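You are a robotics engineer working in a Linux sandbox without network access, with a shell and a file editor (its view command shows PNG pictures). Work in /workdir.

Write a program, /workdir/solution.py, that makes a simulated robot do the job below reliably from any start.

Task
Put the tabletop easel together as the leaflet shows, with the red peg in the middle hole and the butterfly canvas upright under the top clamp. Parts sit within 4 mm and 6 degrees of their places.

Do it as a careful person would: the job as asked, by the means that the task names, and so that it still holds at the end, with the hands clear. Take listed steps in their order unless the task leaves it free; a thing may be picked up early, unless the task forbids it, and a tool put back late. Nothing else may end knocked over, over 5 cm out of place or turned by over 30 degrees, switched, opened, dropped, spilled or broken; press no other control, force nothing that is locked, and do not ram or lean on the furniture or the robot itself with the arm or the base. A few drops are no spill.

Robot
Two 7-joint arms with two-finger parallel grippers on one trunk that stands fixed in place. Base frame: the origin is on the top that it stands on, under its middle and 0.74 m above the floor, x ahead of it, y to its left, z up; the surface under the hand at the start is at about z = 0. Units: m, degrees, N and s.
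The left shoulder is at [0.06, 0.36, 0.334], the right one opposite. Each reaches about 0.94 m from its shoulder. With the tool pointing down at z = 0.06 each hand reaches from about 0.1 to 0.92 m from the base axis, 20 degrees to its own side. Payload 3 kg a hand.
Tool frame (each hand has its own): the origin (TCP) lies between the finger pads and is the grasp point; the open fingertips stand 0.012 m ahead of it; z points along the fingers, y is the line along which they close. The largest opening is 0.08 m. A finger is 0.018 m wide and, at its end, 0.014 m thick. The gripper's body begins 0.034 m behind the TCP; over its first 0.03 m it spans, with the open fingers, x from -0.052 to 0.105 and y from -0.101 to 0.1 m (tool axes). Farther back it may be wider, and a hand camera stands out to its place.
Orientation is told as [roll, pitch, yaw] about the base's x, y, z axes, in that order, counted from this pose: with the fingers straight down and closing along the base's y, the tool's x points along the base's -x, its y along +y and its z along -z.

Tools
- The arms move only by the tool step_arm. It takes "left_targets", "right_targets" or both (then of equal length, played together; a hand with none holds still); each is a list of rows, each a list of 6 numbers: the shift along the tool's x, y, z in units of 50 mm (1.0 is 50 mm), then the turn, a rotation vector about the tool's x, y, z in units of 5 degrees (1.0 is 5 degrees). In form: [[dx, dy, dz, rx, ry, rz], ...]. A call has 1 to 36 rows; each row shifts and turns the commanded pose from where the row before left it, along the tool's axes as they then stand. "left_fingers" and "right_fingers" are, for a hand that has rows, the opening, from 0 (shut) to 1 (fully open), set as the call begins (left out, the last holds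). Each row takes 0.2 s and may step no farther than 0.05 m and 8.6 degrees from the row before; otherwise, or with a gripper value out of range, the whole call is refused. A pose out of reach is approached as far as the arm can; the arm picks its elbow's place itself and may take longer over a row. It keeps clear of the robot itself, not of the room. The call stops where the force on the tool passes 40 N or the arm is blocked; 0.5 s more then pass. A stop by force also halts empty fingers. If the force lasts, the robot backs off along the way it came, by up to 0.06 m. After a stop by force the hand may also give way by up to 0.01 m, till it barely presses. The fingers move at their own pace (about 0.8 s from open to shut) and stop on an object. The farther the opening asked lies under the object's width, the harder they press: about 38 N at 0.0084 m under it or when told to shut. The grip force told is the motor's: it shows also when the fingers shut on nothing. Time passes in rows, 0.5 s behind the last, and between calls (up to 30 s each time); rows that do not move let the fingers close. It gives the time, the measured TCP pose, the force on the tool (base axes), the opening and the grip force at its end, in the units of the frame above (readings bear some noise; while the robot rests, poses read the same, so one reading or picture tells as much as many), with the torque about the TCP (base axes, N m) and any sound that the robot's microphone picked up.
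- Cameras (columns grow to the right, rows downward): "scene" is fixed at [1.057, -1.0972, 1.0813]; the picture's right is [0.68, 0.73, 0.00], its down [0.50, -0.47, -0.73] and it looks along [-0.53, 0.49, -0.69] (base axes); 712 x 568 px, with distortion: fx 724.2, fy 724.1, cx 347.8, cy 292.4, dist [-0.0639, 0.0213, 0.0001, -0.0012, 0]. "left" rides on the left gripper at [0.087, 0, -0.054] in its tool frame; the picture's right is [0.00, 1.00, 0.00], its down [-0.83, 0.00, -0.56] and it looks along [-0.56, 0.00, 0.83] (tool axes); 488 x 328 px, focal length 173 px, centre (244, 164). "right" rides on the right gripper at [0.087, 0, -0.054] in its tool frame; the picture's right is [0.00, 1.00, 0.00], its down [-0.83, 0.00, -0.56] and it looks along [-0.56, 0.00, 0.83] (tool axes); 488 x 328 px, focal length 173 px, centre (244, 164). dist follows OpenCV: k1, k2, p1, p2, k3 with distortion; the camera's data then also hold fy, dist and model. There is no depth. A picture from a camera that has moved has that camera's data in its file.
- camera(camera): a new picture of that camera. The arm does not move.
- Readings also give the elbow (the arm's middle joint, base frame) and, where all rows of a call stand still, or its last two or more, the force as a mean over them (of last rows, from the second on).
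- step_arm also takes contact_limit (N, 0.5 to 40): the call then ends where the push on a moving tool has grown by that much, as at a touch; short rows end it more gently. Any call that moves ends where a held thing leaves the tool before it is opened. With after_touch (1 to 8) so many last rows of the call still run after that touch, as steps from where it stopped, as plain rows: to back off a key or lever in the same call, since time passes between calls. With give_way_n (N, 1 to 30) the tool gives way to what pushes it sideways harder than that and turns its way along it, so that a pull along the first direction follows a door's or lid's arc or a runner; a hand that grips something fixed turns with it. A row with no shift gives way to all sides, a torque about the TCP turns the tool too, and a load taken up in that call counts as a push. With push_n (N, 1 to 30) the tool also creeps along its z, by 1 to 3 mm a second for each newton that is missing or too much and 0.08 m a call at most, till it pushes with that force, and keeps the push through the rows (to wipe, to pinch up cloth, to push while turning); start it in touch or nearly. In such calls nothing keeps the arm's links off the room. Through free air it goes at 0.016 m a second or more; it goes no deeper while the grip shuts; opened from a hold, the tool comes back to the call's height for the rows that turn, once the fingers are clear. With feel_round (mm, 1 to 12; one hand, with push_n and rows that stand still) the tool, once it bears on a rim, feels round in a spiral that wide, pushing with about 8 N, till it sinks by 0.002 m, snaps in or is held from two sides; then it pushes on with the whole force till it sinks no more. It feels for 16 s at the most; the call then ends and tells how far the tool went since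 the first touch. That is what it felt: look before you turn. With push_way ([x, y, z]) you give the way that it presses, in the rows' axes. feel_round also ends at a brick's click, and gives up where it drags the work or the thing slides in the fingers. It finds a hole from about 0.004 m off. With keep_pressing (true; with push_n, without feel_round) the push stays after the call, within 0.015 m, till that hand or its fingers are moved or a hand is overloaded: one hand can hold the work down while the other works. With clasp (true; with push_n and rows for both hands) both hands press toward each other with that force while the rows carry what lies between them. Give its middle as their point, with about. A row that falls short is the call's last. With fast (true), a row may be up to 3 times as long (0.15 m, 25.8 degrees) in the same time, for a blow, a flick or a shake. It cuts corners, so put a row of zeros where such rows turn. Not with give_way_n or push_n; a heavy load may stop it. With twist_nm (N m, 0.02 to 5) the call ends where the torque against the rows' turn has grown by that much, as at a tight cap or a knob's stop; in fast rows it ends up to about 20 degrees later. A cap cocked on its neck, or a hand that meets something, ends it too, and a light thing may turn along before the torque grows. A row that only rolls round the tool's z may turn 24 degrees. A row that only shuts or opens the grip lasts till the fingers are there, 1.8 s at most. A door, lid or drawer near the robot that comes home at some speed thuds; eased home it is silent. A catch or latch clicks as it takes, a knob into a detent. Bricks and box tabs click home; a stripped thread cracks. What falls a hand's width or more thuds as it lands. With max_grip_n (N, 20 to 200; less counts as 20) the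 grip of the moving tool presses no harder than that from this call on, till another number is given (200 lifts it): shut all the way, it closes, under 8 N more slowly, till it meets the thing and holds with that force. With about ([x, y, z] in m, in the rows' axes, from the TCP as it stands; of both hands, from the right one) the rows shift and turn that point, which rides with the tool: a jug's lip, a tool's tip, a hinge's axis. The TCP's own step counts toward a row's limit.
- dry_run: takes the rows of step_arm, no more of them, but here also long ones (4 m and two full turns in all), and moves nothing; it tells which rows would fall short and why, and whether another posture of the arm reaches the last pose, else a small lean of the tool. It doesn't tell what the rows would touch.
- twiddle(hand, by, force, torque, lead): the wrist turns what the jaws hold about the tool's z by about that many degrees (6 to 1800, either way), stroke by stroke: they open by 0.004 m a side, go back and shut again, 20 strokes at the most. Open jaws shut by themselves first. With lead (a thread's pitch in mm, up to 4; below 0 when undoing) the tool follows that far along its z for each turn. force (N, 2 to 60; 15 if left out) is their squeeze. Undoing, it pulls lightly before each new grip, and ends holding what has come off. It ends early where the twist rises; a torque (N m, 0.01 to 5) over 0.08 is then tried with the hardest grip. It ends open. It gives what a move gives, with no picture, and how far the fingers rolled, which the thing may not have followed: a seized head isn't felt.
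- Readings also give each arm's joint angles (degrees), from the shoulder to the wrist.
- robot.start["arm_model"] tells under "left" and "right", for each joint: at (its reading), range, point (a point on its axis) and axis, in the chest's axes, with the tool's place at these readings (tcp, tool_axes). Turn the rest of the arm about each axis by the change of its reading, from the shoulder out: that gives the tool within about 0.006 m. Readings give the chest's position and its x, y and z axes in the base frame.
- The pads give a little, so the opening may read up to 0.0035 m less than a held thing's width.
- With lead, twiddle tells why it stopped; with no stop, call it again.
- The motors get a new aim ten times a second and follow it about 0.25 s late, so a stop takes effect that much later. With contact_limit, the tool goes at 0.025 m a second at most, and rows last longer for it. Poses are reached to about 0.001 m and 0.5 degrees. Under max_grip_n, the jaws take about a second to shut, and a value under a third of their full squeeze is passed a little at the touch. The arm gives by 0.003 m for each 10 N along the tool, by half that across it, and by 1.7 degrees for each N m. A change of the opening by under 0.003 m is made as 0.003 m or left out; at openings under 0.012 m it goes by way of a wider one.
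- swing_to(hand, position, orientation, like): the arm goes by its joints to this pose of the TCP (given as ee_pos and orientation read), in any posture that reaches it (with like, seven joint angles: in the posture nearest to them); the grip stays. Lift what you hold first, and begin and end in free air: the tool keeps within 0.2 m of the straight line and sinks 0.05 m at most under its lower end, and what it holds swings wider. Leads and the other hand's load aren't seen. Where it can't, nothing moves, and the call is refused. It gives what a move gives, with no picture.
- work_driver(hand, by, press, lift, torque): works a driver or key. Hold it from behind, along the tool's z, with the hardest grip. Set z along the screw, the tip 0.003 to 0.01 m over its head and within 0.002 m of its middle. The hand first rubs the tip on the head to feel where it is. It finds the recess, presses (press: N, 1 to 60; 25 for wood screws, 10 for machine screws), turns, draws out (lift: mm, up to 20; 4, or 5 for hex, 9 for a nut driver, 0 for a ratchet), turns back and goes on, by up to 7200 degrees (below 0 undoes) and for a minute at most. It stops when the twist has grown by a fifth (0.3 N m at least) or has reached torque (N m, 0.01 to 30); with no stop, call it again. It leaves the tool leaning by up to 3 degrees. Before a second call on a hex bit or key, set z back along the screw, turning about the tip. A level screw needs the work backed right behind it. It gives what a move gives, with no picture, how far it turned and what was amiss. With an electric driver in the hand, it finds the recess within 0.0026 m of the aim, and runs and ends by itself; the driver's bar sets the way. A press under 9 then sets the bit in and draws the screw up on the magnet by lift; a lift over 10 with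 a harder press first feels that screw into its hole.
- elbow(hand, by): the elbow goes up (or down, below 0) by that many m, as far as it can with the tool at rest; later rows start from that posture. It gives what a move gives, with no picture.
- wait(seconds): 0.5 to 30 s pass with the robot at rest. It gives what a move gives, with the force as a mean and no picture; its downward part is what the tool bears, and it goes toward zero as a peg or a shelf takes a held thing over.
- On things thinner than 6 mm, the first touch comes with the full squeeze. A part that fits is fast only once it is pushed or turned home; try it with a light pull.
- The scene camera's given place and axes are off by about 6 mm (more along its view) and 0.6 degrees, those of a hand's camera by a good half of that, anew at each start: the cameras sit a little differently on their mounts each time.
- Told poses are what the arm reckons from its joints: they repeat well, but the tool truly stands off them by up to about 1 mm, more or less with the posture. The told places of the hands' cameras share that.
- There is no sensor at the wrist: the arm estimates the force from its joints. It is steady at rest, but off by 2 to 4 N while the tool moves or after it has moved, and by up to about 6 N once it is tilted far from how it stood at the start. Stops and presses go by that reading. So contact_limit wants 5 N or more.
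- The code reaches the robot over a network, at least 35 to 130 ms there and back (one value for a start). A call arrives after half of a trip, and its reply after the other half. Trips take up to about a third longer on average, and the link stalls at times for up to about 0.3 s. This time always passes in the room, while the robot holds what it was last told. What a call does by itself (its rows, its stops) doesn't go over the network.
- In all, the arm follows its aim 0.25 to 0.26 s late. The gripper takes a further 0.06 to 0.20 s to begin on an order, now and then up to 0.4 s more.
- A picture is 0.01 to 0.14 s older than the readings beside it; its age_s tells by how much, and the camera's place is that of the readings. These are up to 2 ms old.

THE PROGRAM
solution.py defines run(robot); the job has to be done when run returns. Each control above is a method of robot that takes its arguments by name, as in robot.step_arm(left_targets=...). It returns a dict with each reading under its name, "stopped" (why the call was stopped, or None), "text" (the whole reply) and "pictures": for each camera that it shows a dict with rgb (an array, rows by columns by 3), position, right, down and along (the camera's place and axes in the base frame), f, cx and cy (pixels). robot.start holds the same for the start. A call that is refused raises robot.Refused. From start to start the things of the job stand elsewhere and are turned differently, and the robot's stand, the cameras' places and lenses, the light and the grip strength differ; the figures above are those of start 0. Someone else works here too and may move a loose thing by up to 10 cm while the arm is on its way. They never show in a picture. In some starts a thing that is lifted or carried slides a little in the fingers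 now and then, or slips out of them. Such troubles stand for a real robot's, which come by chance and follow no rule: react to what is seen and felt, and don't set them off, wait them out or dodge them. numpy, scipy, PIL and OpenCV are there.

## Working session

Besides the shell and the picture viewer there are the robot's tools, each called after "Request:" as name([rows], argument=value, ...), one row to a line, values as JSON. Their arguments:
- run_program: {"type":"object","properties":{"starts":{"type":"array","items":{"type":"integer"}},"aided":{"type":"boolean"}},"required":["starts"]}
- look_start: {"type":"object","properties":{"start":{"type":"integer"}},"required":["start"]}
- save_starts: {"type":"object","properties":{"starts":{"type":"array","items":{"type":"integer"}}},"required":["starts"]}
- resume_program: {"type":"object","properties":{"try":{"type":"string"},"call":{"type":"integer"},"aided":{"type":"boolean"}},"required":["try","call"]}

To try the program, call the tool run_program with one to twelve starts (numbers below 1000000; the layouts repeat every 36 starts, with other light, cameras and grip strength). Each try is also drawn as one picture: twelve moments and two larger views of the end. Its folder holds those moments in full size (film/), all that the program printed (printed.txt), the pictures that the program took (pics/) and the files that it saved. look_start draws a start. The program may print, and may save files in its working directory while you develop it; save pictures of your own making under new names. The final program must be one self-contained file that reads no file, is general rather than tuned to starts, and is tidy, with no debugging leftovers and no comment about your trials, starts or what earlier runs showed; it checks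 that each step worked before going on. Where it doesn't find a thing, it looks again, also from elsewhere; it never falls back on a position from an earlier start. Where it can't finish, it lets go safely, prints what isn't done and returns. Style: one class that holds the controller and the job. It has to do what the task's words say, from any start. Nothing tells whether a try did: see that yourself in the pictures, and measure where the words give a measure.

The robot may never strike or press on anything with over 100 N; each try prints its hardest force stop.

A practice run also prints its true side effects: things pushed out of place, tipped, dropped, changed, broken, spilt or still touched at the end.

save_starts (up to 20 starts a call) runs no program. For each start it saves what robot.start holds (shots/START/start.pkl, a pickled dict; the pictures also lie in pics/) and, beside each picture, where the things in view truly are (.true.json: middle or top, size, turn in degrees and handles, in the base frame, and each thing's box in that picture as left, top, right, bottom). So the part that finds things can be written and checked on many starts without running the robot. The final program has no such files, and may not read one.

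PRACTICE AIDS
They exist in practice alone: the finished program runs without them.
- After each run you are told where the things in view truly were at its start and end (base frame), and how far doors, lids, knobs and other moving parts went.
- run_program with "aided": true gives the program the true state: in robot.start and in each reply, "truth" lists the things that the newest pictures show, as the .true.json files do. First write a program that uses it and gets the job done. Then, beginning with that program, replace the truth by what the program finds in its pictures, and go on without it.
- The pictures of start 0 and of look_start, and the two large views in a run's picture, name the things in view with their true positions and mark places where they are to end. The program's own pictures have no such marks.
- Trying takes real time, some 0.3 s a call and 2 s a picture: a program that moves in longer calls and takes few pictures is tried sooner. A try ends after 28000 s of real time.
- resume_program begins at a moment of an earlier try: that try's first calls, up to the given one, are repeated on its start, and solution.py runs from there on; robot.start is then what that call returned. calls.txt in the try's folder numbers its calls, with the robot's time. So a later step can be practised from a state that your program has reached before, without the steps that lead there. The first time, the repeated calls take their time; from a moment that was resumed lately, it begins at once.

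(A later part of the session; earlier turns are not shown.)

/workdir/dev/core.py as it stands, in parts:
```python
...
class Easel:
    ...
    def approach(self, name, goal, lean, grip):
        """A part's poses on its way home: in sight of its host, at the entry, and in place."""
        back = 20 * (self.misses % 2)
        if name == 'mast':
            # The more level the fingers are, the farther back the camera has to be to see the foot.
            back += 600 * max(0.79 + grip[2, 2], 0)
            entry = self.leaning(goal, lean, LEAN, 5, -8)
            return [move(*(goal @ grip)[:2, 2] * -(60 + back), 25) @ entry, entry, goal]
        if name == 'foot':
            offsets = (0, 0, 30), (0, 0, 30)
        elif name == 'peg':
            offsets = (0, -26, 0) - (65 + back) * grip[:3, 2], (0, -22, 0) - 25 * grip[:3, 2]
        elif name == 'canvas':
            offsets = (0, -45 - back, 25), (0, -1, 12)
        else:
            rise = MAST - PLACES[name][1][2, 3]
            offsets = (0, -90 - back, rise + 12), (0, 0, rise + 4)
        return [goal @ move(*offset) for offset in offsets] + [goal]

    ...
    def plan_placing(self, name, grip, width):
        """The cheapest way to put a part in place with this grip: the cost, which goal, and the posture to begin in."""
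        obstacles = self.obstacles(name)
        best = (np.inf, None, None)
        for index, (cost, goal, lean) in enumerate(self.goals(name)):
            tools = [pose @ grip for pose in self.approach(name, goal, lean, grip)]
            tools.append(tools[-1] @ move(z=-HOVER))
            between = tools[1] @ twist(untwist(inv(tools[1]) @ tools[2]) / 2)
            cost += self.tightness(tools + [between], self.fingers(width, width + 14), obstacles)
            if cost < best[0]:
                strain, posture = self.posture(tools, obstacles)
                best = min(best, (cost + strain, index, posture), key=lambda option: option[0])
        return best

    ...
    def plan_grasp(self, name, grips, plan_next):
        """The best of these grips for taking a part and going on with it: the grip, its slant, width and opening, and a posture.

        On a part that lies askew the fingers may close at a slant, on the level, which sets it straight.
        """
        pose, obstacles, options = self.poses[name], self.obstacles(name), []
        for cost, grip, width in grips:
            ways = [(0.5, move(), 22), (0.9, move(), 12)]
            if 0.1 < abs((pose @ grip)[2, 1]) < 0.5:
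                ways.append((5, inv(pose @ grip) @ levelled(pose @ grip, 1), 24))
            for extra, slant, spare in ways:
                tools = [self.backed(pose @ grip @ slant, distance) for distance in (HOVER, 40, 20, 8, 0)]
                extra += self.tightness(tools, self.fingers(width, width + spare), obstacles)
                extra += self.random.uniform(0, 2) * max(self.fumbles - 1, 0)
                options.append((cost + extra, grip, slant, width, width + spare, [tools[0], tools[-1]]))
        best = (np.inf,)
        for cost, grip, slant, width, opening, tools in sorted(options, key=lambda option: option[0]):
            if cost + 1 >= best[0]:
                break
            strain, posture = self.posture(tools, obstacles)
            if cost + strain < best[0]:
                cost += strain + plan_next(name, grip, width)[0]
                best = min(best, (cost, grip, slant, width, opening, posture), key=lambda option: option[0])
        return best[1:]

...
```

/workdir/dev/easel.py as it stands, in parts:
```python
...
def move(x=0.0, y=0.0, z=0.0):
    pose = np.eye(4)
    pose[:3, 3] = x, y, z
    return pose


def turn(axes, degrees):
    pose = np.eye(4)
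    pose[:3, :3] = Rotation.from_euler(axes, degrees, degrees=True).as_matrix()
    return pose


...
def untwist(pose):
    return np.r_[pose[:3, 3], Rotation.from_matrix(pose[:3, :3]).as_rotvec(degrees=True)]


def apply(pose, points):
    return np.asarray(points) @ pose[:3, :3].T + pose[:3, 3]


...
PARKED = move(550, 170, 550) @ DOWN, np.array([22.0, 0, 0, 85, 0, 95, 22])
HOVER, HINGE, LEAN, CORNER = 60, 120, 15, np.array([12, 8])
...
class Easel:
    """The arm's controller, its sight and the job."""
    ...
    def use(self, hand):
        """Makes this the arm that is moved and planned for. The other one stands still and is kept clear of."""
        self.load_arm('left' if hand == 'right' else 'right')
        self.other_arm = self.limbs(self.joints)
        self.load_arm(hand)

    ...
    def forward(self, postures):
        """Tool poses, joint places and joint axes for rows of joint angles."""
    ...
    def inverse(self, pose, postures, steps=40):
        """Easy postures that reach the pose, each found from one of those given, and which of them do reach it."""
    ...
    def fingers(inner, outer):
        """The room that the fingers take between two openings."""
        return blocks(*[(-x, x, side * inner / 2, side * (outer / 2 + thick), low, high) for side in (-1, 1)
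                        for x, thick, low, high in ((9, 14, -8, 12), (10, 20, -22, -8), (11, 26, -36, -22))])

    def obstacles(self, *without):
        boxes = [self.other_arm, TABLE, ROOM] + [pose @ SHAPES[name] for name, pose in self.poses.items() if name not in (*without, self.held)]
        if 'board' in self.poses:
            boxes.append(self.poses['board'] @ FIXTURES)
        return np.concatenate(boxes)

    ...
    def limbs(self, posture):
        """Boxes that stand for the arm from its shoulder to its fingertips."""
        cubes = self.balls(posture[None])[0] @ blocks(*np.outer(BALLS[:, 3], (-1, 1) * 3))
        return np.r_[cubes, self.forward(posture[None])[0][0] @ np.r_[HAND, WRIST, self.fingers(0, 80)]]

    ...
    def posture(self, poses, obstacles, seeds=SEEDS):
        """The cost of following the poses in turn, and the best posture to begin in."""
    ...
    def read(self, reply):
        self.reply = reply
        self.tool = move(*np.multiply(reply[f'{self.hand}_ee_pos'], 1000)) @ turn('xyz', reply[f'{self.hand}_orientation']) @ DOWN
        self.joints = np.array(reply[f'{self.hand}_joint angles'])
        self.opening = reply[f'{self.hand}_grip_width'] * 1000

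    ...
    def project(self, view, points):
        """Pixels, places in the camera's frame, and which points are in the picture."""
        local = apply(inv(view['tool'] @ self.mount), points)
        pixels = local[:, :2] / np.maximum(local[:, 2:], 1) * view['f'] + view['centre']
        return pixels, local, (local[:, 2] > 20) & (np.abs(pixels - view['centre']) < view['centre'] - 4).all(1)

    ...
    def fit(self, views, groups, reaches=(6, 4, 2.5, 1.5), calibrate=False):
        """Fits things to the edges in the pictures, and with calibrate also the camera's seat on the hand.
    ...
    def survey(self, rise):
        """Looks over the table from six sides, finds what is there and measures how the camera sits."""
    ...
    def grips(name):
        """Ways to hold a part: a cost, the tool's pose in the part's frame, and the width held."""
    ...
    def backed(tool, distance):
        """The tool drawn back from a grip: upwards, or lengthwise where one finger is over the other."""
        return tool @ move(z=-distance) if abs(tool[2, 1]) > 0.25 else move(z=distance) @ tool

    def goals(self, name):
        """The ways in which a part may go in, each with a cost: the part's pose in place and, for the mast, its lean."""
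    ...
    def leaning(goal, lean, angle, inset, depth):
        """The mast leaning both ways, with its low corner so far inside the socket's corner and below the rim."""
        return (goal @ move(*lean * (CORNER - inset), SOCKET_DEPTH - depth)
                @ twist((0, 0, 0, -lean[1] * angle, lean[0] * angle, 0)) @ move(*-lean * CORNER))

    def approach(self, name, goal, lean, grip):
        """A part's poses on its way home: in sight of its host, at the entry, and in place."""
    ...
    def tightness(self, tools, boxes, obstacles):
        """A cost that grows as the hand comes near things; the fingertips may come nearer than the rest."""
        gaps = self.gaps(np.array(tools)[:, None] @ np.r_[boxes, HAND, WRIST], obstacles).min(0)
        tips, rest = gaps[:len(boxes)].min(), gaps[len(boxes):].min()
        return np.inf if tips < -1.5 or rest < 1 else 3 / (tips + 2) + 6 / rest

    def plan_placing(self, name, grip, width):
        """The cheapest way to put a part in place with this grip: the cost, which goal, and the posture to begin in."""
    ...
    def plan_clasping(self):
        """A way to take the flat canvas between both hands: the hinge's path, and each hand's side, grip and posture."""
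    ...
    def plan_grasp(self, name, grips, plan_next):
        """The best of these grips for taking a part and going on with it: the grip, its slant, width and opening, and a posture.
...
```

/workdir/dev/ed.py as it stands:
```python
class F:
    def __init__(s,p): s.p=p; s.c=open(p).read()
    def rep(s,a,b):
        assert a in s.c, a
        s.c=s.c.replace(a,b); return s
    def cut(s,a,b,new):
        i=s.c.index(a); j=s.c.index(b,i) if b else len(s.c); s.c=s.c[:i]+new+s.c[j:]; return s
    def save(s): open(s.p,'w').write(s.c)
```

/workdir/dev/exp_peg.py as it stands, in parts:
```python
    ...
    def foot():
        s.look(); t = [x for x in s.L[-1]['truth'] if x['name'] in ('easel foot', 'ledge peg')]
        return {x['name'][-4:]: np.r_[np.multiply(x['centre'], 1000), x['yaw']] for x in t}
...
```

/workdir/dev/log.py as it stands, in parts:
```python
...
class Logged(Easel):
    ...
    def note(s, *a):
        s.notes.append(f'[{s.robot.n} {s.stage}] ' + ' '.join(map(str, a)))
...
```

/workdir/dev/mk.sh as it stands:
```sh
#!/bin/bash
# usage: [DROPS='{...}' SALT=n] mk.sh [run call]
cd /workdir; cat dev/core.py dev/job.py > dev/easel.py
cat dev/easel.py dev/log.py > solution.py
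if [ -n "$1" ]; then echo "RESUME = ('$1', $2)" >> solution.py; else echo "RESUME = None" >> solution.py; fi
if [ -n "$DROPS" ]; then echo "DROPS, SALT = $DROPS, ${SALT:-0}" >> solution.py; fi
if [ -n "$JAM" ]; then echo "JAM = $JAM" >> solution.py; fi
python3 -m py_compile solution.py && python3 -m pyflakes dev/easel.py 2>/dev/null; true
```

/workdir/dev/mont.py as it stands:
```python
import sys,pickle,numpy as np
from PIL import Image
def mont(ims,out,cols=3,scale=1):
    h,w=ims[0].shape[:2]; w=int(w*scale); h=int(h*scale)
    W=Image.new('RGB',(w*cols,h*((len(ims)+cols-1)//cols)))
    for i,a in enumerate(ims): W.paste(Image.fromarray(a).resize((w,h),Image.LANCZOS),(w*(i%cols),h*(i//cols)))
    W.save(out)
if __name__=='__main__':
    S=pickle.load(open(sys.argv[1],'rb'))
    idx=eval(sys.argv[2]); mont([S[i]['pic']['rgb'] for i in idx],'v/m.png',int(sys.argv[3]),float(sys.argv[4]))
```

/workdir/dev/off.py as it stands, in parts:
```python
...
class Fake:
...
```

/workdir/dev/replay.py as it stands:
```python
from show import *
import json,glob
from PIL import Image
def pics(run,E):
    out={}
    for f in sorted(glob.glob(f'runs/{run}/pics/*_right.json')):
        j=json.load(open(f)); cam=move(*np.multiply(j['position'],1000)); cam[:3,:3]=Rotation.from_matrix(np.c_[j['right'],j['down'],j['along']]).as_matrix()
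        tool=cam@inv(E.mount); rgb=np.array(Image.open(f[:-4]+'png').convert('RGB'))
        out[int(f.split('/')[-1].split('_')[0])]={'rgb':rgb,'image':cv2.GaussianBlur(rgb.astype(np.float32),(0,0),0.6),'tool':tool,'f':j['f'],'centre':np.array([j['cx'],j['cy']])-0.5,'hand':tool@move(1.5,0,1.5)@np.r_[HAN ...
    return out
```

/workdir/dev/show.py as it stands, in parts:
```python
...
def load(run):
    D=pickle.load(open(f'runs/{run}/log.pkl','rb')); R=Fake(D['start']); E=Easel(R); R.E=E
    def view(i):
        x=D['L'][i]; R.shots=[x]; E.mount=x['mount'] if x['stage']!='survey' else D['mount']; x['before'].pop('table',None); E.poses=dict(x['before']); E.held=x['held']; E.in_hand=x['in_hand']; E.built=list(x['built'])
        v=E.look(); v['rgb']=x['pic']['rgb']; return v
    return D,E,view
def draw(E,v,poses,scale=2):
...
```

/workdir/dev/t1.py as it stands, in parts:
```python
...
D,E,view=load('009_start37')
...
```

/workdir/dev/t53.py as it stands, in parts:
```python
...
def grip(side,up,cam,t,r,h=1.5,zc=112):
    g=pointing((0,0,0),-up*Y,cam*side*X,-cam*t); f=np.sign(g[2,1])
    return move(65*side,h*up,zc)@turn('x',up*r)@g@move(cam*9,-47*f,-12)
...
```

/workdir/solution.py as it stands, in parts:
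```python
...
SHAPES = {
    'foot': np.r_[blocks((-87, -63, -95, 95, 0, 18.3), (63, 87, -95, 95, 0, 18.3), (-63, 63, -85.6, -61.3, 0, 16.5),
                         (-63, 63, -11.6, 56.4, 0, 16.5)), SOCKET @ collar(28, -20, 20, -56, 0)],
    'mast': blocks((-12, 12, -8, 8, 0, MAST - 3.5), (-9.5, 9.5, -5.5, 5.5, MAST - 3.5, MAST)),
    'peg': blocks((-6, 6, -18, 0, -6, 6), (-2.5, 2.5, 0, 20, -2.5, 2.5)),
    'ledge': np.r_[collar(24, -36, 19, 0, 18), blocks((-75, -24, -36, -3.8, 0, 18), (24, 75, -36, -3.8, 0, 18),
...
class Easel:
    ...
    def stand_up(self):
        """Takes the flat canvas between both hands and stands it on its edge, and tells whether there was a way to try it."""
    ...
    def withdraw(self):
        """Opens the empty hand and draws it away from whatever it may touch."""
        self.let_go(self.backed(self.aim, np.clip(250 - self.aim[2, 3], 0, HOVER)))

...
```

View /workdir/runs/066_start312/film.png

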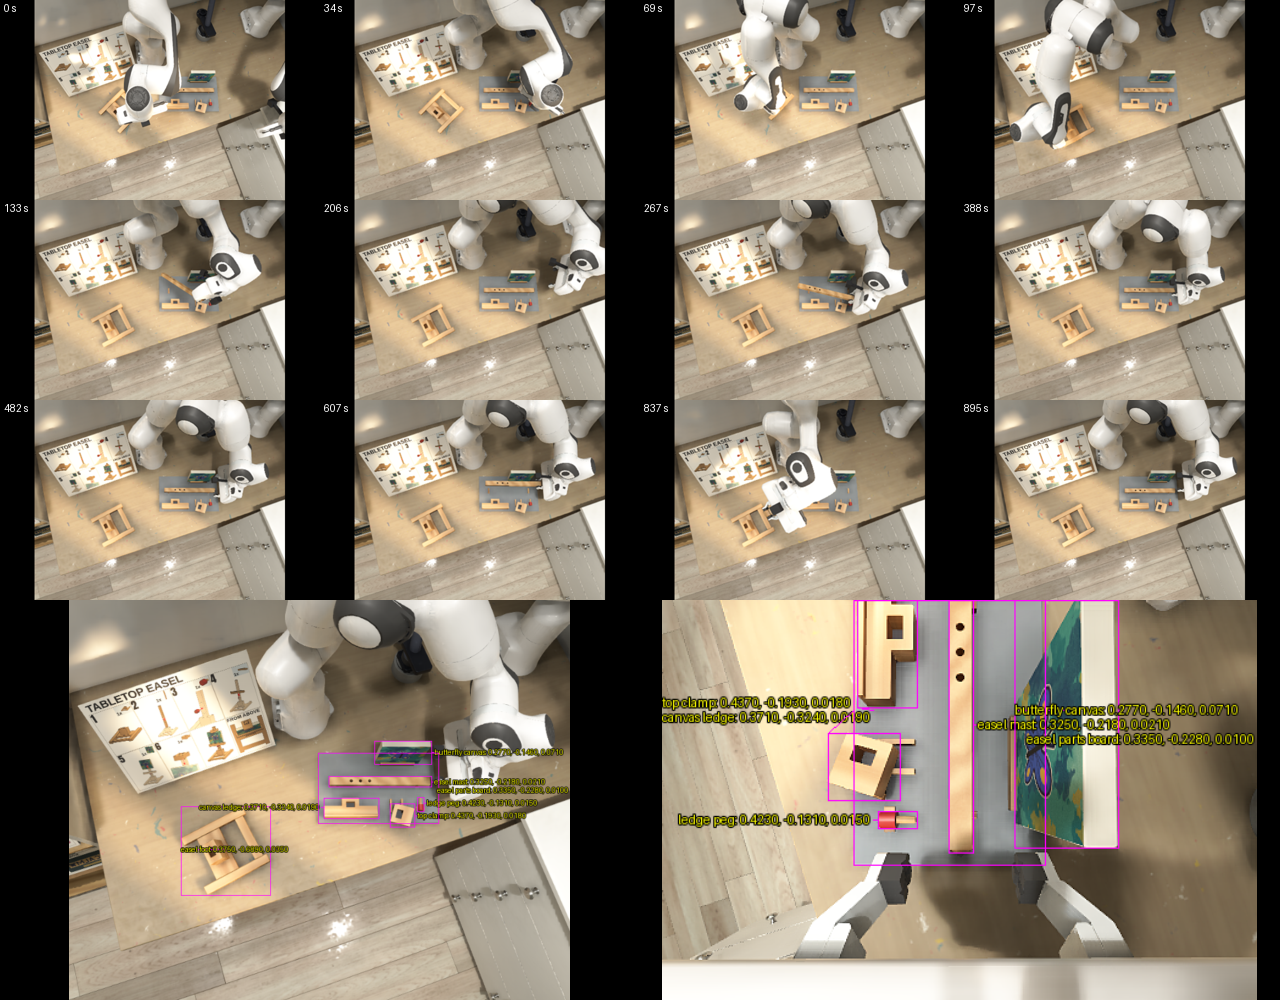

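View /workdir/runs/066_start308/film.png

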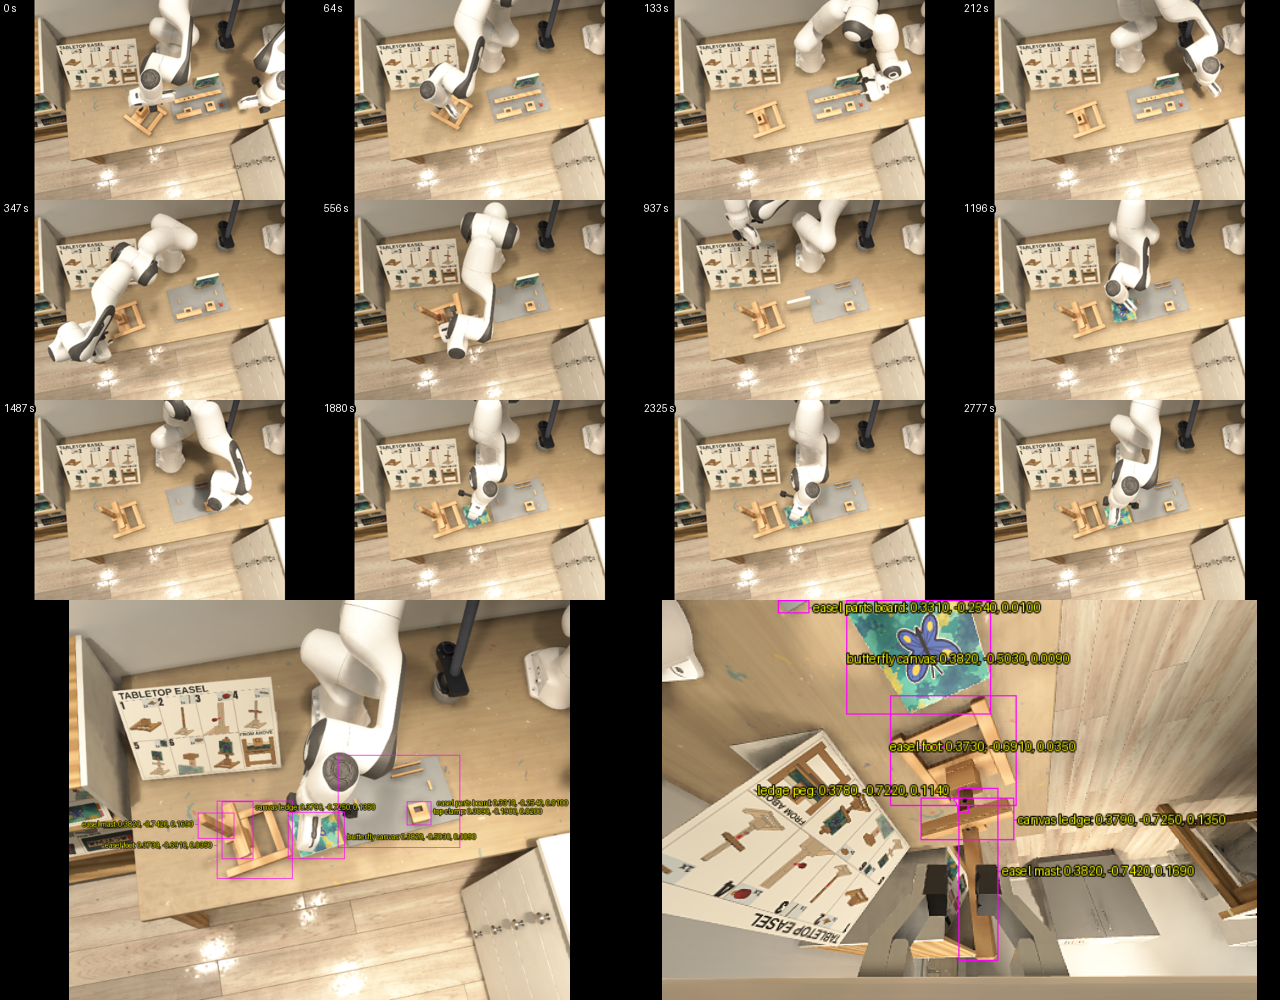

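Request:
save_starts(starts=[312,308])

```text
shots/312: start.pkl, pics/000_scene.true.json, pics/000_right.true.json, pics/000_left.true.json
shots/308: start.pkl, pics/000_scene.true.json, pics/000_right.true.json, pics/000_left.true.json
```

```bash
cd /workdir; cat > dev/t97.py <<'P'
from replay import *
start=pickle.load(open('shots/312/start.pkl','rb')); R=Fake(start); E=Easel(R); R.E=E
V=pics('066_start312',E); ids=sorted(V); print(ids)
E.look_round=lambda *a,**k:[V[i] for i in ids[1:7]]
E.probe=print
print(E.survey(0)); E.built=['foot']; E.poses['foot']=move(375,-689)@turn('z',-170)
pickle.dump((E.mount,E.poses),open('v/312.pkl','wb'))
ims=[]
for i in (78,92,98,158,163,141):
    v=V[i]; level=E.poses['foot']; P=dict(E.poses); P.pop('mast'); K=E.poses; E.poses=P
    poses,s=E.fit([v],[({'foot':level},level,(4,4,.5,.1,.1,2))]); print(i,round(s,2),untwist(inv(level)@poses['foot'])); E.poses=K
    ims.append(draw(E,v,poses,1.5))
mont(ims,'v/m.png',2,1)
P
OMP_NUM_THREADS=1 python3 dev/t97.py
```

```text
[0, 5, 8, 12, 14, 18, 20, 25, 31, 35, 38, 41, 43, 48, 50, 53, 67, 74, 76, 78, 92, 98, 121, 124, 128, 130, 133, 135, 141, 143, 146, 158, 163, 184, 187, 190, 192, 196, 198, 203, 206, 208, 218, 224, 245, 248, 251, 253, 257, 259, 264, 266, 268, 279, 285, 304, 307, 311, 313, 316, 318, 323, 325, 327, 338, 344, 363, 366, 369, 371, 374, 376, 382, 384, 386, 397, 402]
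found 0.76
found 0.84
found 0.84
found 0.76
found 0.65
survey 0.81
True
78 0.0 [-0. -0.  0.  0.  0.  0.]
92 0.0 [-0. -0.  0.  0.  0.  0.]
98 0.0 [-0. -0.  0.  0.  0.  0.]
158 0.0 [-0. -0.  0.  0.  0.  0.]
163 0.0 [-0. -0.  0.  0.  0.  0.]
141 0.0 [-0. -0.  0.  0.  0.  0.]
```

View /workdir/v/m.png

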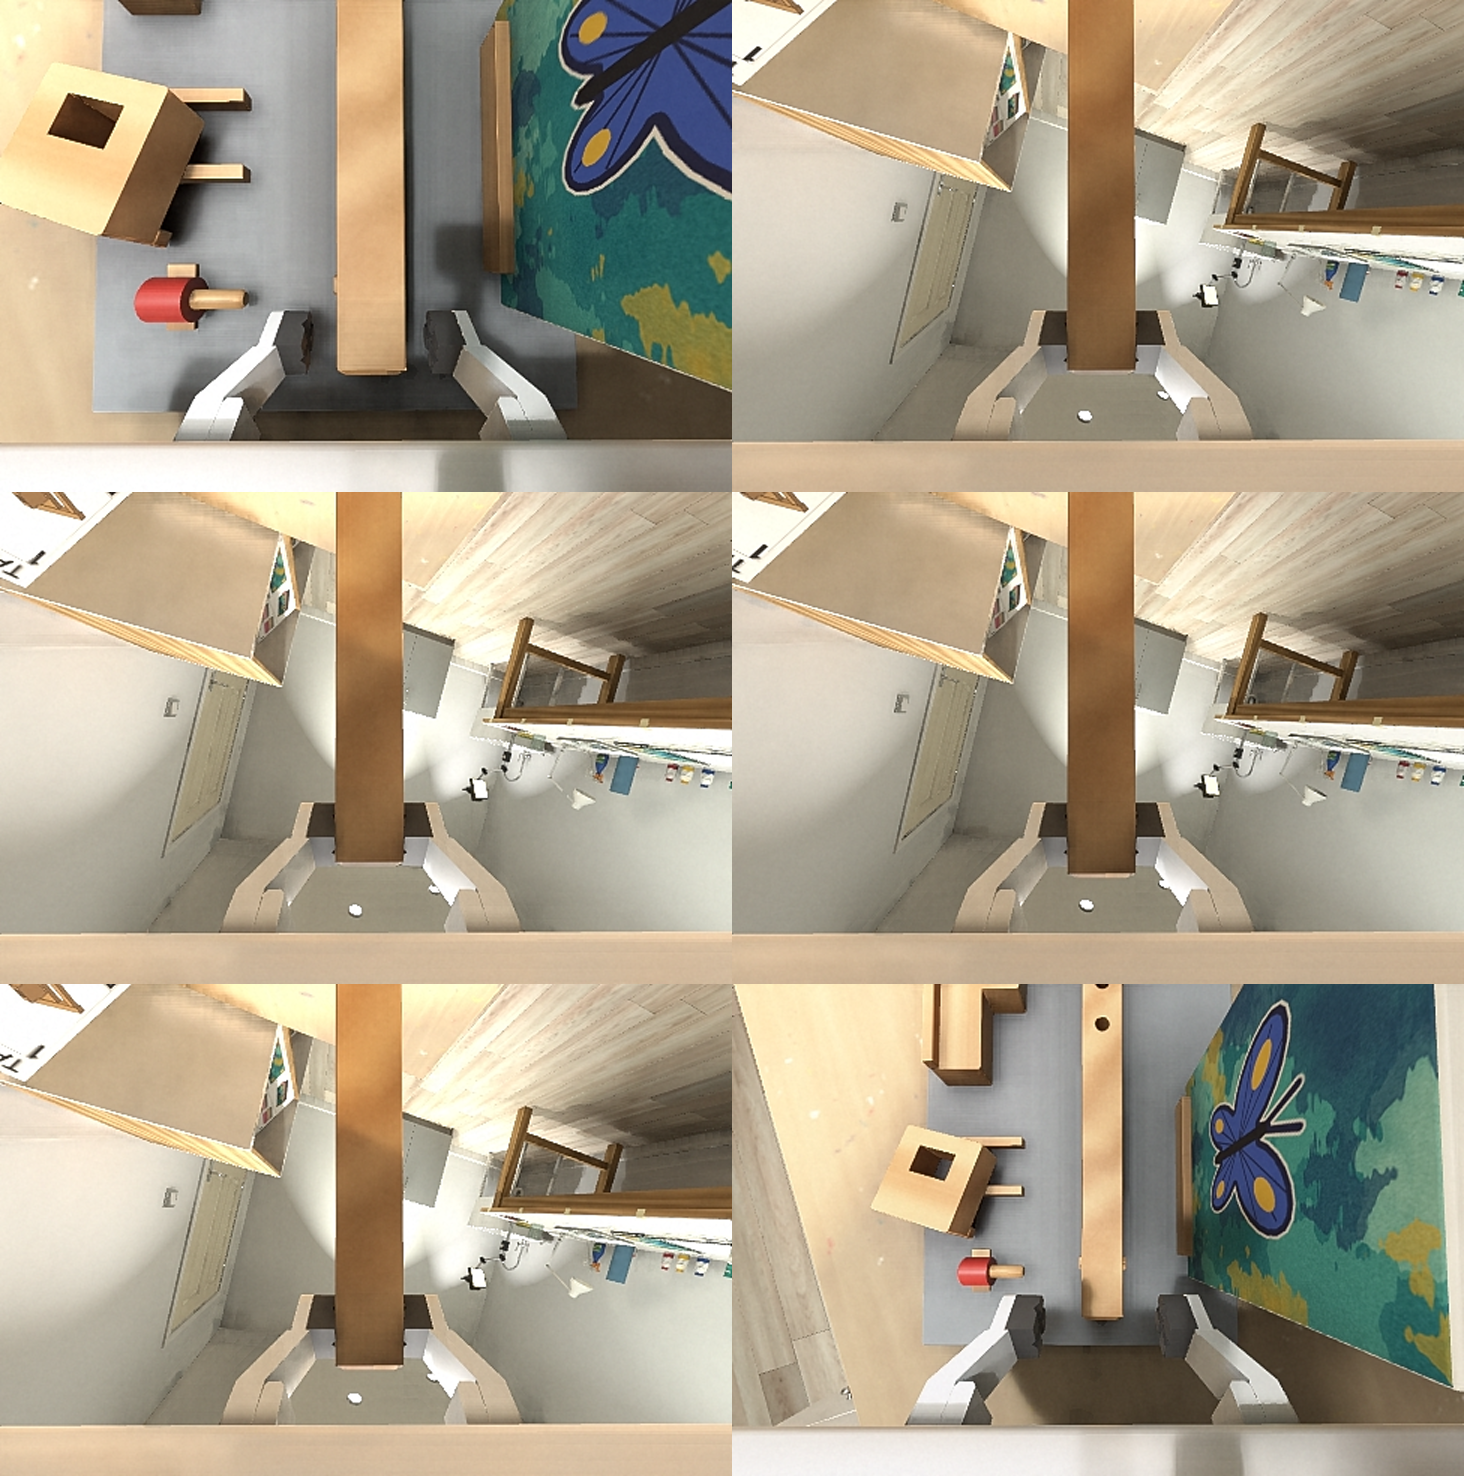

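```bash
cd /workdir; cat > dev/t98.py <<'P'
from replay import *
start=pickle.load(open('shots/312/start.pkl','rb')); R=Fake(start); E=Easel(R); R.E=E
V=pics('066_start312',E); E.mount,E.poses=pickle.load(open('v/312.pkl','rb')); E.built=['foot']
for i in (78,92,98):
    v=V[i]; print(i,v['tool'].round(2)); print(E.project(v,apply(E.poses['foot'],[(0,0,10),(0,28,66)]))[0])
plan=E.plan_grasp('mast',E.grips('mast'),E.plan_placing); print(plan[0].round(2),plan[2:])
print(E.plan_placing('mast',plan[0],plan[2]))
pts=apply(E.poses['foot'],E.edges['foot'][:,0])
for c,g,w in E.grips('mast'):
    if abs(g[2,3]-276)<1 and norm(g[:2,3])<3:
        out=[]
        for cost,goal,lean in E.goals('mast'):
            tool=E.approach('mast',goal,lean,g)[0]@g; v={**V[92],'tool':tool}
            out.append(round(float(E.project(v,pts)[2].mean()),2))
        print(g[:3,3],g[2,2].round(2),w,out, round(E.plan_placing('mast',g,w)[0],1),E.plan_placing('mast',g,w)[1])
P
OMP_NUM_THREADS=1 python3 dev/t98.py
```

```text
78 [[ -0.2  -0.9  -0.2 364.7]
 [ -0.8   0.3  -0.6 -94.5]
 [  0.6   0.   -0.8  23.1]
 [  0.    0.    0.    1. ]]
[[  -27.8  -563.6]
 [ -277.  -1209.9]]
92 [[  -0.3    0.9    0.   420.1]
 [   0.5    0.2   -0.9 -568. ]
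 [  -0.8   -0.2   -0.5  373.2]
 [   0.     0.     0.     1. ]]
[[ 266.7 -137.6]
 [ 252.1  -56.1]]
98 [[  -0.3    0.9    0.   418.4]
 [   0.5    0.2   -0.8 -557.5]
 [  -0.8   -0.2   -0.5  373.4]
 [   0.     0.     0.     1. ]]
[[ 263.8 -116.7]
 [ 250.8  -42.8]]
[[  0.    1.    0.    0. ]
 [  0.6   0.   -0.8   2. ]
 [ -0.8   0.   -0.6 280. ]
 [  0.    0.    0.    1. ]] (24, 46, array([ 35.8,  20.1,  10.7, 132.2, -20.2,  62.1, -10.1]))
(np.float64(6.01501461500156), 3, array([-40.4, -34.3,  25.9, 154.3, -57.2,  50.9,  90.2]))
[  2.   0. 276.] -0.79 16 [0.43, 0.43, 0.0, 0.0] 0.2 0
[  2.   0. 276.] -0.71 16 [0.42, 0.42, 0.0, 0.0] 0.3 0
[  2.   0. 276.] -0.57 16 [0.48, 0.48, 0.0, 0.0] 0.5 0
[ -2.   0. 276.] -0.79 16 [0.0, 0.0, 0.43, 0.43] 2.5 0
[ -2.   0. 276.] -0.71 16 [0.0, 0.0, 0.42, 0.42] 2.5 0
[ -2.   0. 276.] -0.57 16 [0.0, 0.0, 0.48, 0.48] 2.3 2
[  0.   2. 276.] -0.79 24 [0.52, 0.0, 0.52, 0.0] 0.5 0
[  0.   2. 276.] -0.71 24 [0.48, 0.0, 0.48, 0.0] 0.6 0
[  0.   2. 276.] -0.57 24 [0.48, 0.0, 0.48, 0.0] 6.1 3
[  0.  -2. 276.] -0.79 24 [0.0, 0.52, 0.0, 0.52] 0.4 0
[  0.  -2. 276.] -0.71 24 [0.0, 0.48, 0.0, 0.48] 0.5 0
[  0.  -2. 276.] -0.57 24 [0.0, 0.48, 0.0, 0.48] 1.1 0
```

```bash
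cd /workdir; cat > dev/t99.py <<'P'
from replay import *
start=pickle.load(open('shots/312/start.pkl','rb')); R=Fake(start); E=Easel(R); R.E=E
V=pics('066_start312',E); E.mount,E.poses=pickle.load(open('v/312.pkl','rb')); E.built=['foot']
E.use('left'); E.joints=E.inverse(PARKED[0],PARKED[1][None])[0][0]; park=E.limbs(E.joints); E.use('right'); E.other_arm=park
obs=E.obstacles('mast'); pts=apply(E.poses['foot'],E.edges['foot'][:,0])
for c,g,w in E.grips('mast'):
    if abs(g[2,3]-276)<1 and g[1,3]==2:
        tools=[E.backed(E.poses['mast']@g,d) for d in (60,40,20,8,0)]
        print('tilt',g[2,2].round(2),'pick tight',E.tightness(tools,E.fingers(w,w+22),obs),'post',E.posture([tools[0],tools[-1]],obs))
        for k,(cost,goal,lean) in enumerate(E.goals('mast')):
            if lean@g[:2,2]<0: continue
            T=[p@g for p in E.approach('mast',goal,lean,g)]; T.append(T[-1]@move(z=-60))
            print('  goal',k,[t[:3,3].round() for t in T],E.tightness(T,E.fingers(w,w+14),obs),E.posture(T,obs)[0],[round(float(E.posture([t],obs)[0]),1) for t in T])
            entry=E.leaning(goal,lean,LEAN,5,-8)
            for back in (0,40,80,130):
                for extra in (0,8,16):
                    t=move(*(goal@g)[:2,2]*-(60+back),25)@entry@g@turn('y',extra); v={**V[92],'tool':t}
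                    print('     ',back,extra,round(float(E.project(v,pts)[2].mean()),2),round(float(E.posture([t]+T[1:],obs)[0]),1),end=';')
                print()
P
OMP_NUM_THREADS=1 python3 dev/t99.py
```

```text
tilt -0.79 pick tight inf post (np.float64(0.2098948340455645), array([ 38.2,  29.8,  11.3, 120.4, -22.5,  82. ,  -7.4]))
  goal 0 [array([ 452., -745.,  370.]), array([ 444., -699.,  345.]), array([ 389., -767.,  297.]), array([ 397., -813.,  335.])] 0.041223284352779464 0.43503405871488265 [0.4, 0.3, 0.5, 0.6]
      0 0 0.51 0.4;      0 8 0.75 0.4;      0 16 0.98 0.4;
      40 0 0.66 0.5;      40 8 0.89 0.4;      40 16 1.0 0.4;
      80 0 0.78 0.5;      80 8 1.0 0.5;      80 16 1.0 0.4;
      130 0 0.95 inf;      130 8 1.0 0.6;      130 16 1.0 0.5;
  goal 2 [array([ 322., -768.,  370.]), array([ 313., -722.,  345.]), array([ 389., -767.,  297.]), array([ 397., -813.,  335.])] 0.04468637027916718 0.5039746449249415 [0.5, 0.5, 0.5, 0.6]
      0 0 0.51 0.5;      0 8 0.75 0.5;      0 16 0.98 0.4;
      40 0 0.66 0.5;      40 8 0.89 0.5;      40 16 1.0 0.5;
      80 0 0.78 0.6;      80 8 1.0 0.5;      80 16 1.0 0.5;
      130 0 0.95 0.6;      130 8 1.0 0.5;      130 16 1.0 0.5;
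tilt -0.71 pick tight inf post (np.float64(0.18854987595382802), array([ 37.1,  25.4,  11.1, 125.6, -21.7,  73.8,  -8.3]))
  goal 0 [array([ 460., -790.,  370.]), array([ 444., -699.,  345.]), array([ 389., -767.,  297.]), array([ 398., -817.,  329.])] 0.04290576215873446 0.5611305384720617 [0.5, 0.4, 0.5, 0.6]
      0 0 0.27 0.5;      0 8 0.59 0.4;      0 16 0.79 0.4;
      40 0 0.41 0.5;      40 8 0.73 0.5;      40 16 0.94 0.4;
      80 0 0.63 inf;      80 8 0.88 0.6;      80 16 1.0 0.5;
      130 0 0.78 inf;      130 8 1.0 inf;      130 16 1.0 0.7;
  goal 2 [array([ 329., -813.,  370.]), array([ 313., -722.,  345.]), array([ 389., -767.,  297.]), array([ 398., -817.,  329.])] 0.044605093207456106 0.5770939090160456 [0.6, 0.5, 0.5, 0.6]
      0 0 0.28 0.5;      0 8 0.59 0.5;      0 16 0.79 0.5;
      40 0 0.41 0.6;      40 8 0.73 0.5;      40 16 0.94 0.5;
      80 0 0.63 0.6;      80 8 0.88 0.6;      80 16 1.0 0.5;
      130 0 0.78 0.7;      130 8 1.0 0.6;      130 16 1.0 0.6;
tilt -0.57 pick tight 1.6214578250807417 post (np.float64(0.16273909399748193), array([ 35.6,  19.7,  10.7, 133. , -20.3,  61.8, -10.1]))
  goal 0 [array([ 474., -871.,  370.]), array([ 444., -699.,  345.]), array([ 389., -767.,  297.]), array([ 398., -822.,  320.])] 0.04552564822723947 inf [inf, 0.4, 0.6, 0.9]
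      0 0 0.0 0.6;      0 8 0.21 0.6;      0 16 0.54 0.5;
      40 0 0.04 inf;      40 8 0.38 0.6;      40 16 0.71 0.6;
      80 0 0.22 inf;      80 8 0.63 inf;      80 16 0.87 inf;
      130 0 0.48 inf;      130 8 0.78 inf;      130 16 1.0 inf;
  goal 2 [array([ 344., -894.,  370.]), array([ 313., -722.,  345.]), array([ 389., -767.,  297.]), array([ 398., -822.,  320.])] 0.04552564822723947 inf [inf, 0.6, 0.6, 0.9]
      0 0 0.0 0.6;      0 8 0.21 0.6;      0 16 0.54 0.6;
      40 0 0.04 0.7;      40 8 0.38 0.6;      40 16 0.71 0.6;
      80 0 0.22 0.7;      80 8 0.63 0.7;      80 16 0.87 0.6;
      130 0 0.48 inf;      130 8 0.78 0.8;      130 16 1.0 0.7;
```

```bash
cd /workdir; python3 - <<'P'
import sys; sys.path.insert(0,'dev')
from ed import F
f=F('dev/core.py')
f.rep("""            # The more level the fingers are, the farther back the camera has to be to see the foot.
            back += 600 * max(0.79 + grip[2, 2], 0)
            entry = self.leaning(goal, lean, LEAN, 5, -8)
            return [move(*(goal @ grip)[:2, 2] * -(60 + back), 25) @ entry, entry, goal]
""","""            # The more level the fingers are, the more the hand has to nod for its camera to see the foot.
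            nod = grip @ turn('y', max(52 + np.degrees(np.arcsin(grip[2, 2])), 0)) @ inv(grip)
            entry = self.leaning(goal, lean, LEAN, 5, -8)
            return [move(*(goal @ grip)[:2, 2] * -(60 + back), 25) @ entry @ nod, entry, goal]
""")
f.rep("""        for index, (cost, goal, lean) in enumerate(self.goals(name)):
            tools =""","""        for index, (cost, goal, lean) in enumerate(self.goals(name)):
            # A mast that leans towards the hand would turn the camera away from the foot.
            if lean is not None and lean @ grip[:2, 2] < 0:
                continue
            tools =""")
f.rep("max(self.fumbles - 1, 0)","max(self.fumbles + self.misses // 2 - 1, 0)")
f.save()
P
dev/mk.sh; OMP_NUM_THREADS=1 python3 dev/t98.py | tail -17; wc -l runs/066_start308/calls.txt; tail -150 runs/066_start308/calls.txt | head -80 | cut -c1-200; cat runs/066_start308/printed.txt | head -5; ls runs/066_start308
```

```text
[[  0.    1.    0.    0. ]
 [  0.6   0.   -0.8   2. ]
 [ -0.8   0.   -0.6 280. ]
 [  0.    0.    0.    1. ]] (24, 46, array([ 35.8,  20.1,  10.7, 132.2, -20.2,  62.1, -10.1]))
(np.float64(0.6055907244778982), 0, array([ -43.1,   27.3,   -6.4,   73.1,    9.4,  117. , -144.9]))
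[  2.   0. 276.] -0.79 16 [0.43, 0.43, 0.0, 0.0] 0.2 0
[  2.   0. 276.] -0.71 16 [0.45, 0.45, 0.0, 0.0] 0.3 0
[  2.   0. 276.] -0.57 16 [0.47, 0.47, 0.0, 0.0] 0.4 0
[ -2.   0. 276.] -0.79 16 [0.0, 0.0, 0.43, 0.43] 3.0 2
[ -2.   0. 276.] -0.71 16 [0.0, 0.0, 0.45, 0.45] 3.1 2
[ -2.   0. 276.] -0.57 16 [0.0, 0.0, 0.47, 0.47] 5.4 3
[  0.   2. 276.] -0.79 24 [0.51, 0.0, 0.51, 0.0] 0.5 0
[  0.   2. 276.] -0.71 24 [0.55, 0.02, 0.55, 0.02] 0.5 0
[  0.   2. 276.] -0.57 24 [0.59, 0.04, 0.59, 0.04] 0.6 0
[  0.  -2. 276.] -0.79 24 [0.0, 0.51, 0.0, 0.51] 5.5 3
[  0.  -2. 276.] -0.71 24 [0.02, 0.55, 0.02, 0.55] 5.5 3
[  0.  -2. 276.] -0.57 24 [0.04, 0.59, 0.04, 0.59] 5.6 3
1151 runs/066_start308/calls.txt
1002 2420.7 s swing_to
1003 2421.6 s swing_to
1004 2421.6 s camera
1005 2438.4 s swing_to
1006 2438.4 s camera
1007 2439.8 s swing_to
1008 2439.9 s camera
1009 2441.7 s swing_to
1010 2443.4 s swing_to
1011 2443.5 s camera
1012 2445.7 s swing_to
1013 2445.7 s camera
1014 2464.0 s step_arm
1015 2467.6 s swing_to
1016 2469.8 s swing_to
1017 2471.9 s swing_to
1018 2473.7 s swing_to
1019 2475.8 s step_arm
1020 2476.6 s step_arm
1021 2481.9 s swing_to
1022 2483.6 s swing_to
1023 2485.4 s swing_to
1024 2486.9 s swing_to
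1025 2488.3 s swing_to
1026 2490.8 s swing_to
1027 2494.7 s step_arm
1028 2496.6 s step_arm
1029 2498.0 s step_arm
1030 2499.0 s step_arm
1031 2503.1 s swing_to
1032 2504.5 s swing_to
1033 2506.0 s swing_to
1034 2507.7 s swing_to
1035 2509.3 s swing_to
1036 2511.0 s swing_to
1037 2512.0 s step_arm
1038 2514.0 s step_arm
1039 2515.3 s step_arm
1040 2519.5 s swing_to
1041 2521.1 s swing_to
1042 2522.6 s swing_to
1043 2524.7 s swing_to
1044 2526.3 s swing_to
1045 2526.3 s camera
1046 2530.2 s swing_to
1047 2531.8 s swing_to
1048 2533.3 s swing_to
1049 2534.7 s swing_to
1050 2534.8 s camera
1051 2550.9 s swing_to
1052 2551.0 s camera
1053 2552.4 s swing_to
1054 2552.4 s camera
1055 2554.2 s swing_to
1056 2556.0 s swing_to
1057 2556.1 s camera
1058 2557.6 s swing_to
1059 2557.7 s camera
1060 2573.3 s step_arm
1061 2577.2 s swing_to
1062 2578.8 s swing_to
1063 2580.5 s swing_to
1064 2582.8 s swing_to
1065 2584.0 s swing_to
1066 2586.2 s step_arm
1067 2586.9 s step_arm
1068 2591.1 s swing_to
1069 2592.7 s swing_to
1070 2594.4 s swing_to
1071 2596.3 s swing_to
1072 2598.2 s swing_to
1073 2599.9 s swing_to
1074 2603.9 s step_arm
1075 2605.1 s step_arm
1076 2606.2 s step_arm
1077 2607.2 s step_arm
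1078 2611.2 s swing_to
1079 2612.8 s swing_to
1080 2614.3 s swing_to
1081 2615.9 s swing_to
Setback: the foot slipped out of the fingers.
Setback: the mast slipped out of the fingers.
Setback: the mast slipped out of the fingers.
Setback: the ledge slipped out of the fingers.
Setback: the fingers met something on their way to the ledge.
calls.txt
film
film.png
pics
printed.txt
solution.py
```

```bash
cd /workdir; grep -n "BEGIN" runs/065_start142/notes.txt; cat > dev/t100.py <<'P'
from show import *
D,E,view=load('065_start142'); c=[k for k,s in D['snaps'].items() if len(s['built'])==4][0]; E.__dict__.update(D['snaps'][c]); E.read(D['L'][-1]['read']); E.use('right')
E.poses['canvas']=move(382,-503,8.5)@turn('z',-172)@turn('x',-90)@move(z=-65)
for k in range(3):
    path,hands=E.plan_clasping(); print([p[:3,3].round() for p in path])
    for h,(side,grip,q) in hands.items():
        E.use(h); T=path[0]@move(x=10*side)@grip; q2=E.inverse(T,q[None])[0][0]
        print(h,side,T[:3,3].round(),T[:3,2].round(2),q.round(),q2.round(),'reach',norm(E.forward(q2[None])[1][0,5]-E.pivots[1]).round(), E.limits.T.tolist() if k==0 else '')
    E.use('right')
P
OMP_NUM_THREADS=1 python3 dev/t100.py; grep -h "stand_up\] STOP" runs/*/notes.txt | cut -c1-220 | tail -20
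```

```text
16:[17 pick_up foot] BEGIN
30:[27 stand_foot] BEGIN
42:[36 pick_up mast] BEGIN
58:[48 put mast] BEGIN
86:[66 pick_up peg] BEGIN
101:[78 put peg] BEGIN
125:[96 pick_up ledge] BEGIN
140:[107 put ledge] BEGIN
165:[120 pick_up canvas] BEGIN
179:[130 put canvas] BEGIN
199:[142 pick_up clamp] BEGIN
214:[154 put clamp] BEGIN
239:[169 inspect] BEGIN
[array([ 328., -511.,    9.]), array([ 328., -511.,  165.]), array([ 328., -511.,  160.]), array([ 328., -511.,  117.])]
left -1 [ 304. -421.   17.] [-0.  -0.6 -0.8] [  41.   69.   40.   75.  -46.   18. -184.] [  45.   76.   37.   70.  -45.   15. -186.] reach 670.0 [[-164.0, -99.0, -164.0, 6.0, -164.0, -33.0, -209.0], [164.0, 99.0, 164.0, 174.0, 164.0, 179.0, 119.0]]
right 1 [ 342. -600.   21.] [-0.3 -0.1 -0.9] [ -34.    8.   -3.  153.  -27.   33. -160.] [ -31.   19.   -7.  150.  -31.   25. -155.] reach 346.0 [[-164.0, -99.0, -164.0, 6.0, -164.0, -33.0, -209.0], [164.0, 99.0, 164.0, 174.0, 164.0, 179.0, 119.0]]
[array([ 328., -511.,    9.]), array([ 328., -511.,  165.]), array([ 328., -511.,  160.]), array([ 328., -511.,  117.])]
left -1 [ 304. -421.   17.] [-0.  -0.6 -0.8] [  41.   69.   40.   75.  -46.   18. -184.] [  45.   76.   37.   70.  -45.   15. -186.] reach 670.0 
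right 1 [ 342. -600.   21.] [-0.3 -0.1 -0.9] [ -34.    8.   -3.  153.  -27.   33. -160.] [ -31.   19.   -7.  150.  -31.   25. -155.] reach 346.0 
[array([ 328., -511.,    9.]), array([ 328., -511.,  165.]), array([ 328., -511.,  160.]), array([ 328., -511.,  117.])]
left -1 [ 304. -421.   17.] [-0.  -0.6 -0.8] [  41.   69.   40.   75.  -46.   18. -184.] [  45.   76.   37.   70.  -45.   15. -186.] reach 670.0 
right 1 [ 342. -600.   21.] [-0.3 -0.1 -0.9] [ -34.    8.   -3.  153.  -27.   33. -160.] [ -31.   19.   -7.  150.  -31.   25. -155.] reach 346.0 
[211 stand_up] STOP row 4 (left hand): the arm was blocked (forearm on the other arm); the commanded pose is now the me [1.5, -3.3, -0.6] w 0.0 26.2 at [ 364. -526.  176.] t 445.8
[212 stand_up] STOP row 2 (left hand): the arm was blocked (forearm on the other arm); the commanded pose is now the me [0.8, -0.3, 0.4] w 0.0 26.1 at [ 306. -376.  176.] t 446.6
[213 stand_up] STOP row 3 (left hand): the arm was blocked (arm near the other arm); the commanded pose is now the meas [1.1, -3.7, 0.5] w 0.0 25.6 at [ 366. -530.  176.] t 447.7
[226 stand_up] STOP row 16 (left hand): the force on the tool changed by as much as was asked; the commanded pose now l [-0.4, 1.0, 0.4] w 0.0 15.7 at [ 337. -440.   16.] t 430.7
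[206 stand_up] STOP row 15 (left hand): the force on the tool changed by as much as was asked; the commanded pose now l [0.5, -0.2, 3.6] w 0.0 32.8 at [ 368. -435.   15.] t 452.4
[658 stand_up] STOP row 15 : the force on the tool changed by as much as was asked; the commanded pose now  [-0.6, 1.0, 2.6] w 0.0 24.0 at [ 325. -326.   25.] t 1272.7
[719 stand_up] STOP stopped (left hand): the force on the tool passed its limit at 40 N (the readings are from after the stop); th [1.9, 1.8, -1.3] w 0.2 22.3 at [335.  65. 485.] t 1404.9
[259 stand_up] STOP row 15 (left hand): the force on the tool changed by as much as was asked; the commanded pose now l [1.9, 0.8, 0.4] w 0.0 20.0 at [ 338. -452.   18.] t 506.1
[301 stand_up] STOP row 16 (left hand): the force on the tool changed by as much as was asked; the commanded pose now l [2.2, 0.3, 0.2] w 0.0 21.2 at [ 338. -451.   17.] t 583.8
```

```bash
cd /workdir; cat > dev/hack1.py <<'P'

def _trial(s):
    global ROOM
    ROOM = np.r_[ROOM, s.poses['canvas'] @ SHAPES['canvas']]; s.built = s.built[:4]; s.find = lambda *a: None
    def clasp(path, hands): s.note('REACHED CLASP')
    s.clasp = clasp
    for x, y, yaw in ((382, -503, -172), (382, -503, -172), (378, -500, -175)):
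        s.poses['canvas'] = move(x, y, 8.5) @ turn('z', yaw) @ turn('x', -90) @ move(z=-65)
        try: print(s.stand_up())
        except RuntimeError as e: print(e)
        s.withdraw()
Logged.run = _trial
P
dev/mk.sh 065_start142 142; cat dev/hack1.py >> solution.py
```

```text
(no output)
```

Request:
resume_program(try="065_start142", call=142, aided=true)

```text
start 142: the program ran to its end; ended at 467 s after 55 calls; force stops 0; side effects: none; picture: runs/068_start142/film.png
truly, at the start (base frame, m): easel foot middle [0.316, -0.604, 0.035], turned 116.0 degrees; easel mast middle [0.318, -0.252, 0.021], turned -178.0 degrees; ledge peg middle [0.382, -0.129, 0.015], turned 92.0 degrees; canvas ledge middle [0.401, -0.329, 0.019], turned 92.0 degrees; butterfly canvas middle [0.251, -0.195, 0.071], turned 92.0 degrees; top clamp middle [0.392, -0.197, 0.02], turned 92.0 degrees; easel parts board middle [0.333, -0.252, 0.01], turned 92.0 degrees; easel leaflet middle [0.054, -0.722, 0.133], turned 95.0 degrees
truly, at the end (base frame, m): easel foot middle [0.375, -0.692, 0.035], turned -169.0 degrees; easel mast middle [0.384, -0.742, 0.169], turned -169.0 degrees; ledge peg middle [0.381, -0.723, 0.114], turned -164.0 degrees; canvas ledge middle [0.382, -0.726, 0.135], turned -170.0 degrees; butterfly canvas middle [0.382, -0.734, 0.205], turned -169.0 degrees; top clamp middle [0.392, -0.196, 0.02], turned 92.0 degrees; easel leaflet middle [0.054, -0.722, 0.133], turned 95.0 degrees; easel parts board middle [0.333, -0.25, 0.01], turned 92.0 degrees
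the fingers met something beside the canvas
the fingers met something beside the canvas
False
built 4 cpu 33
```

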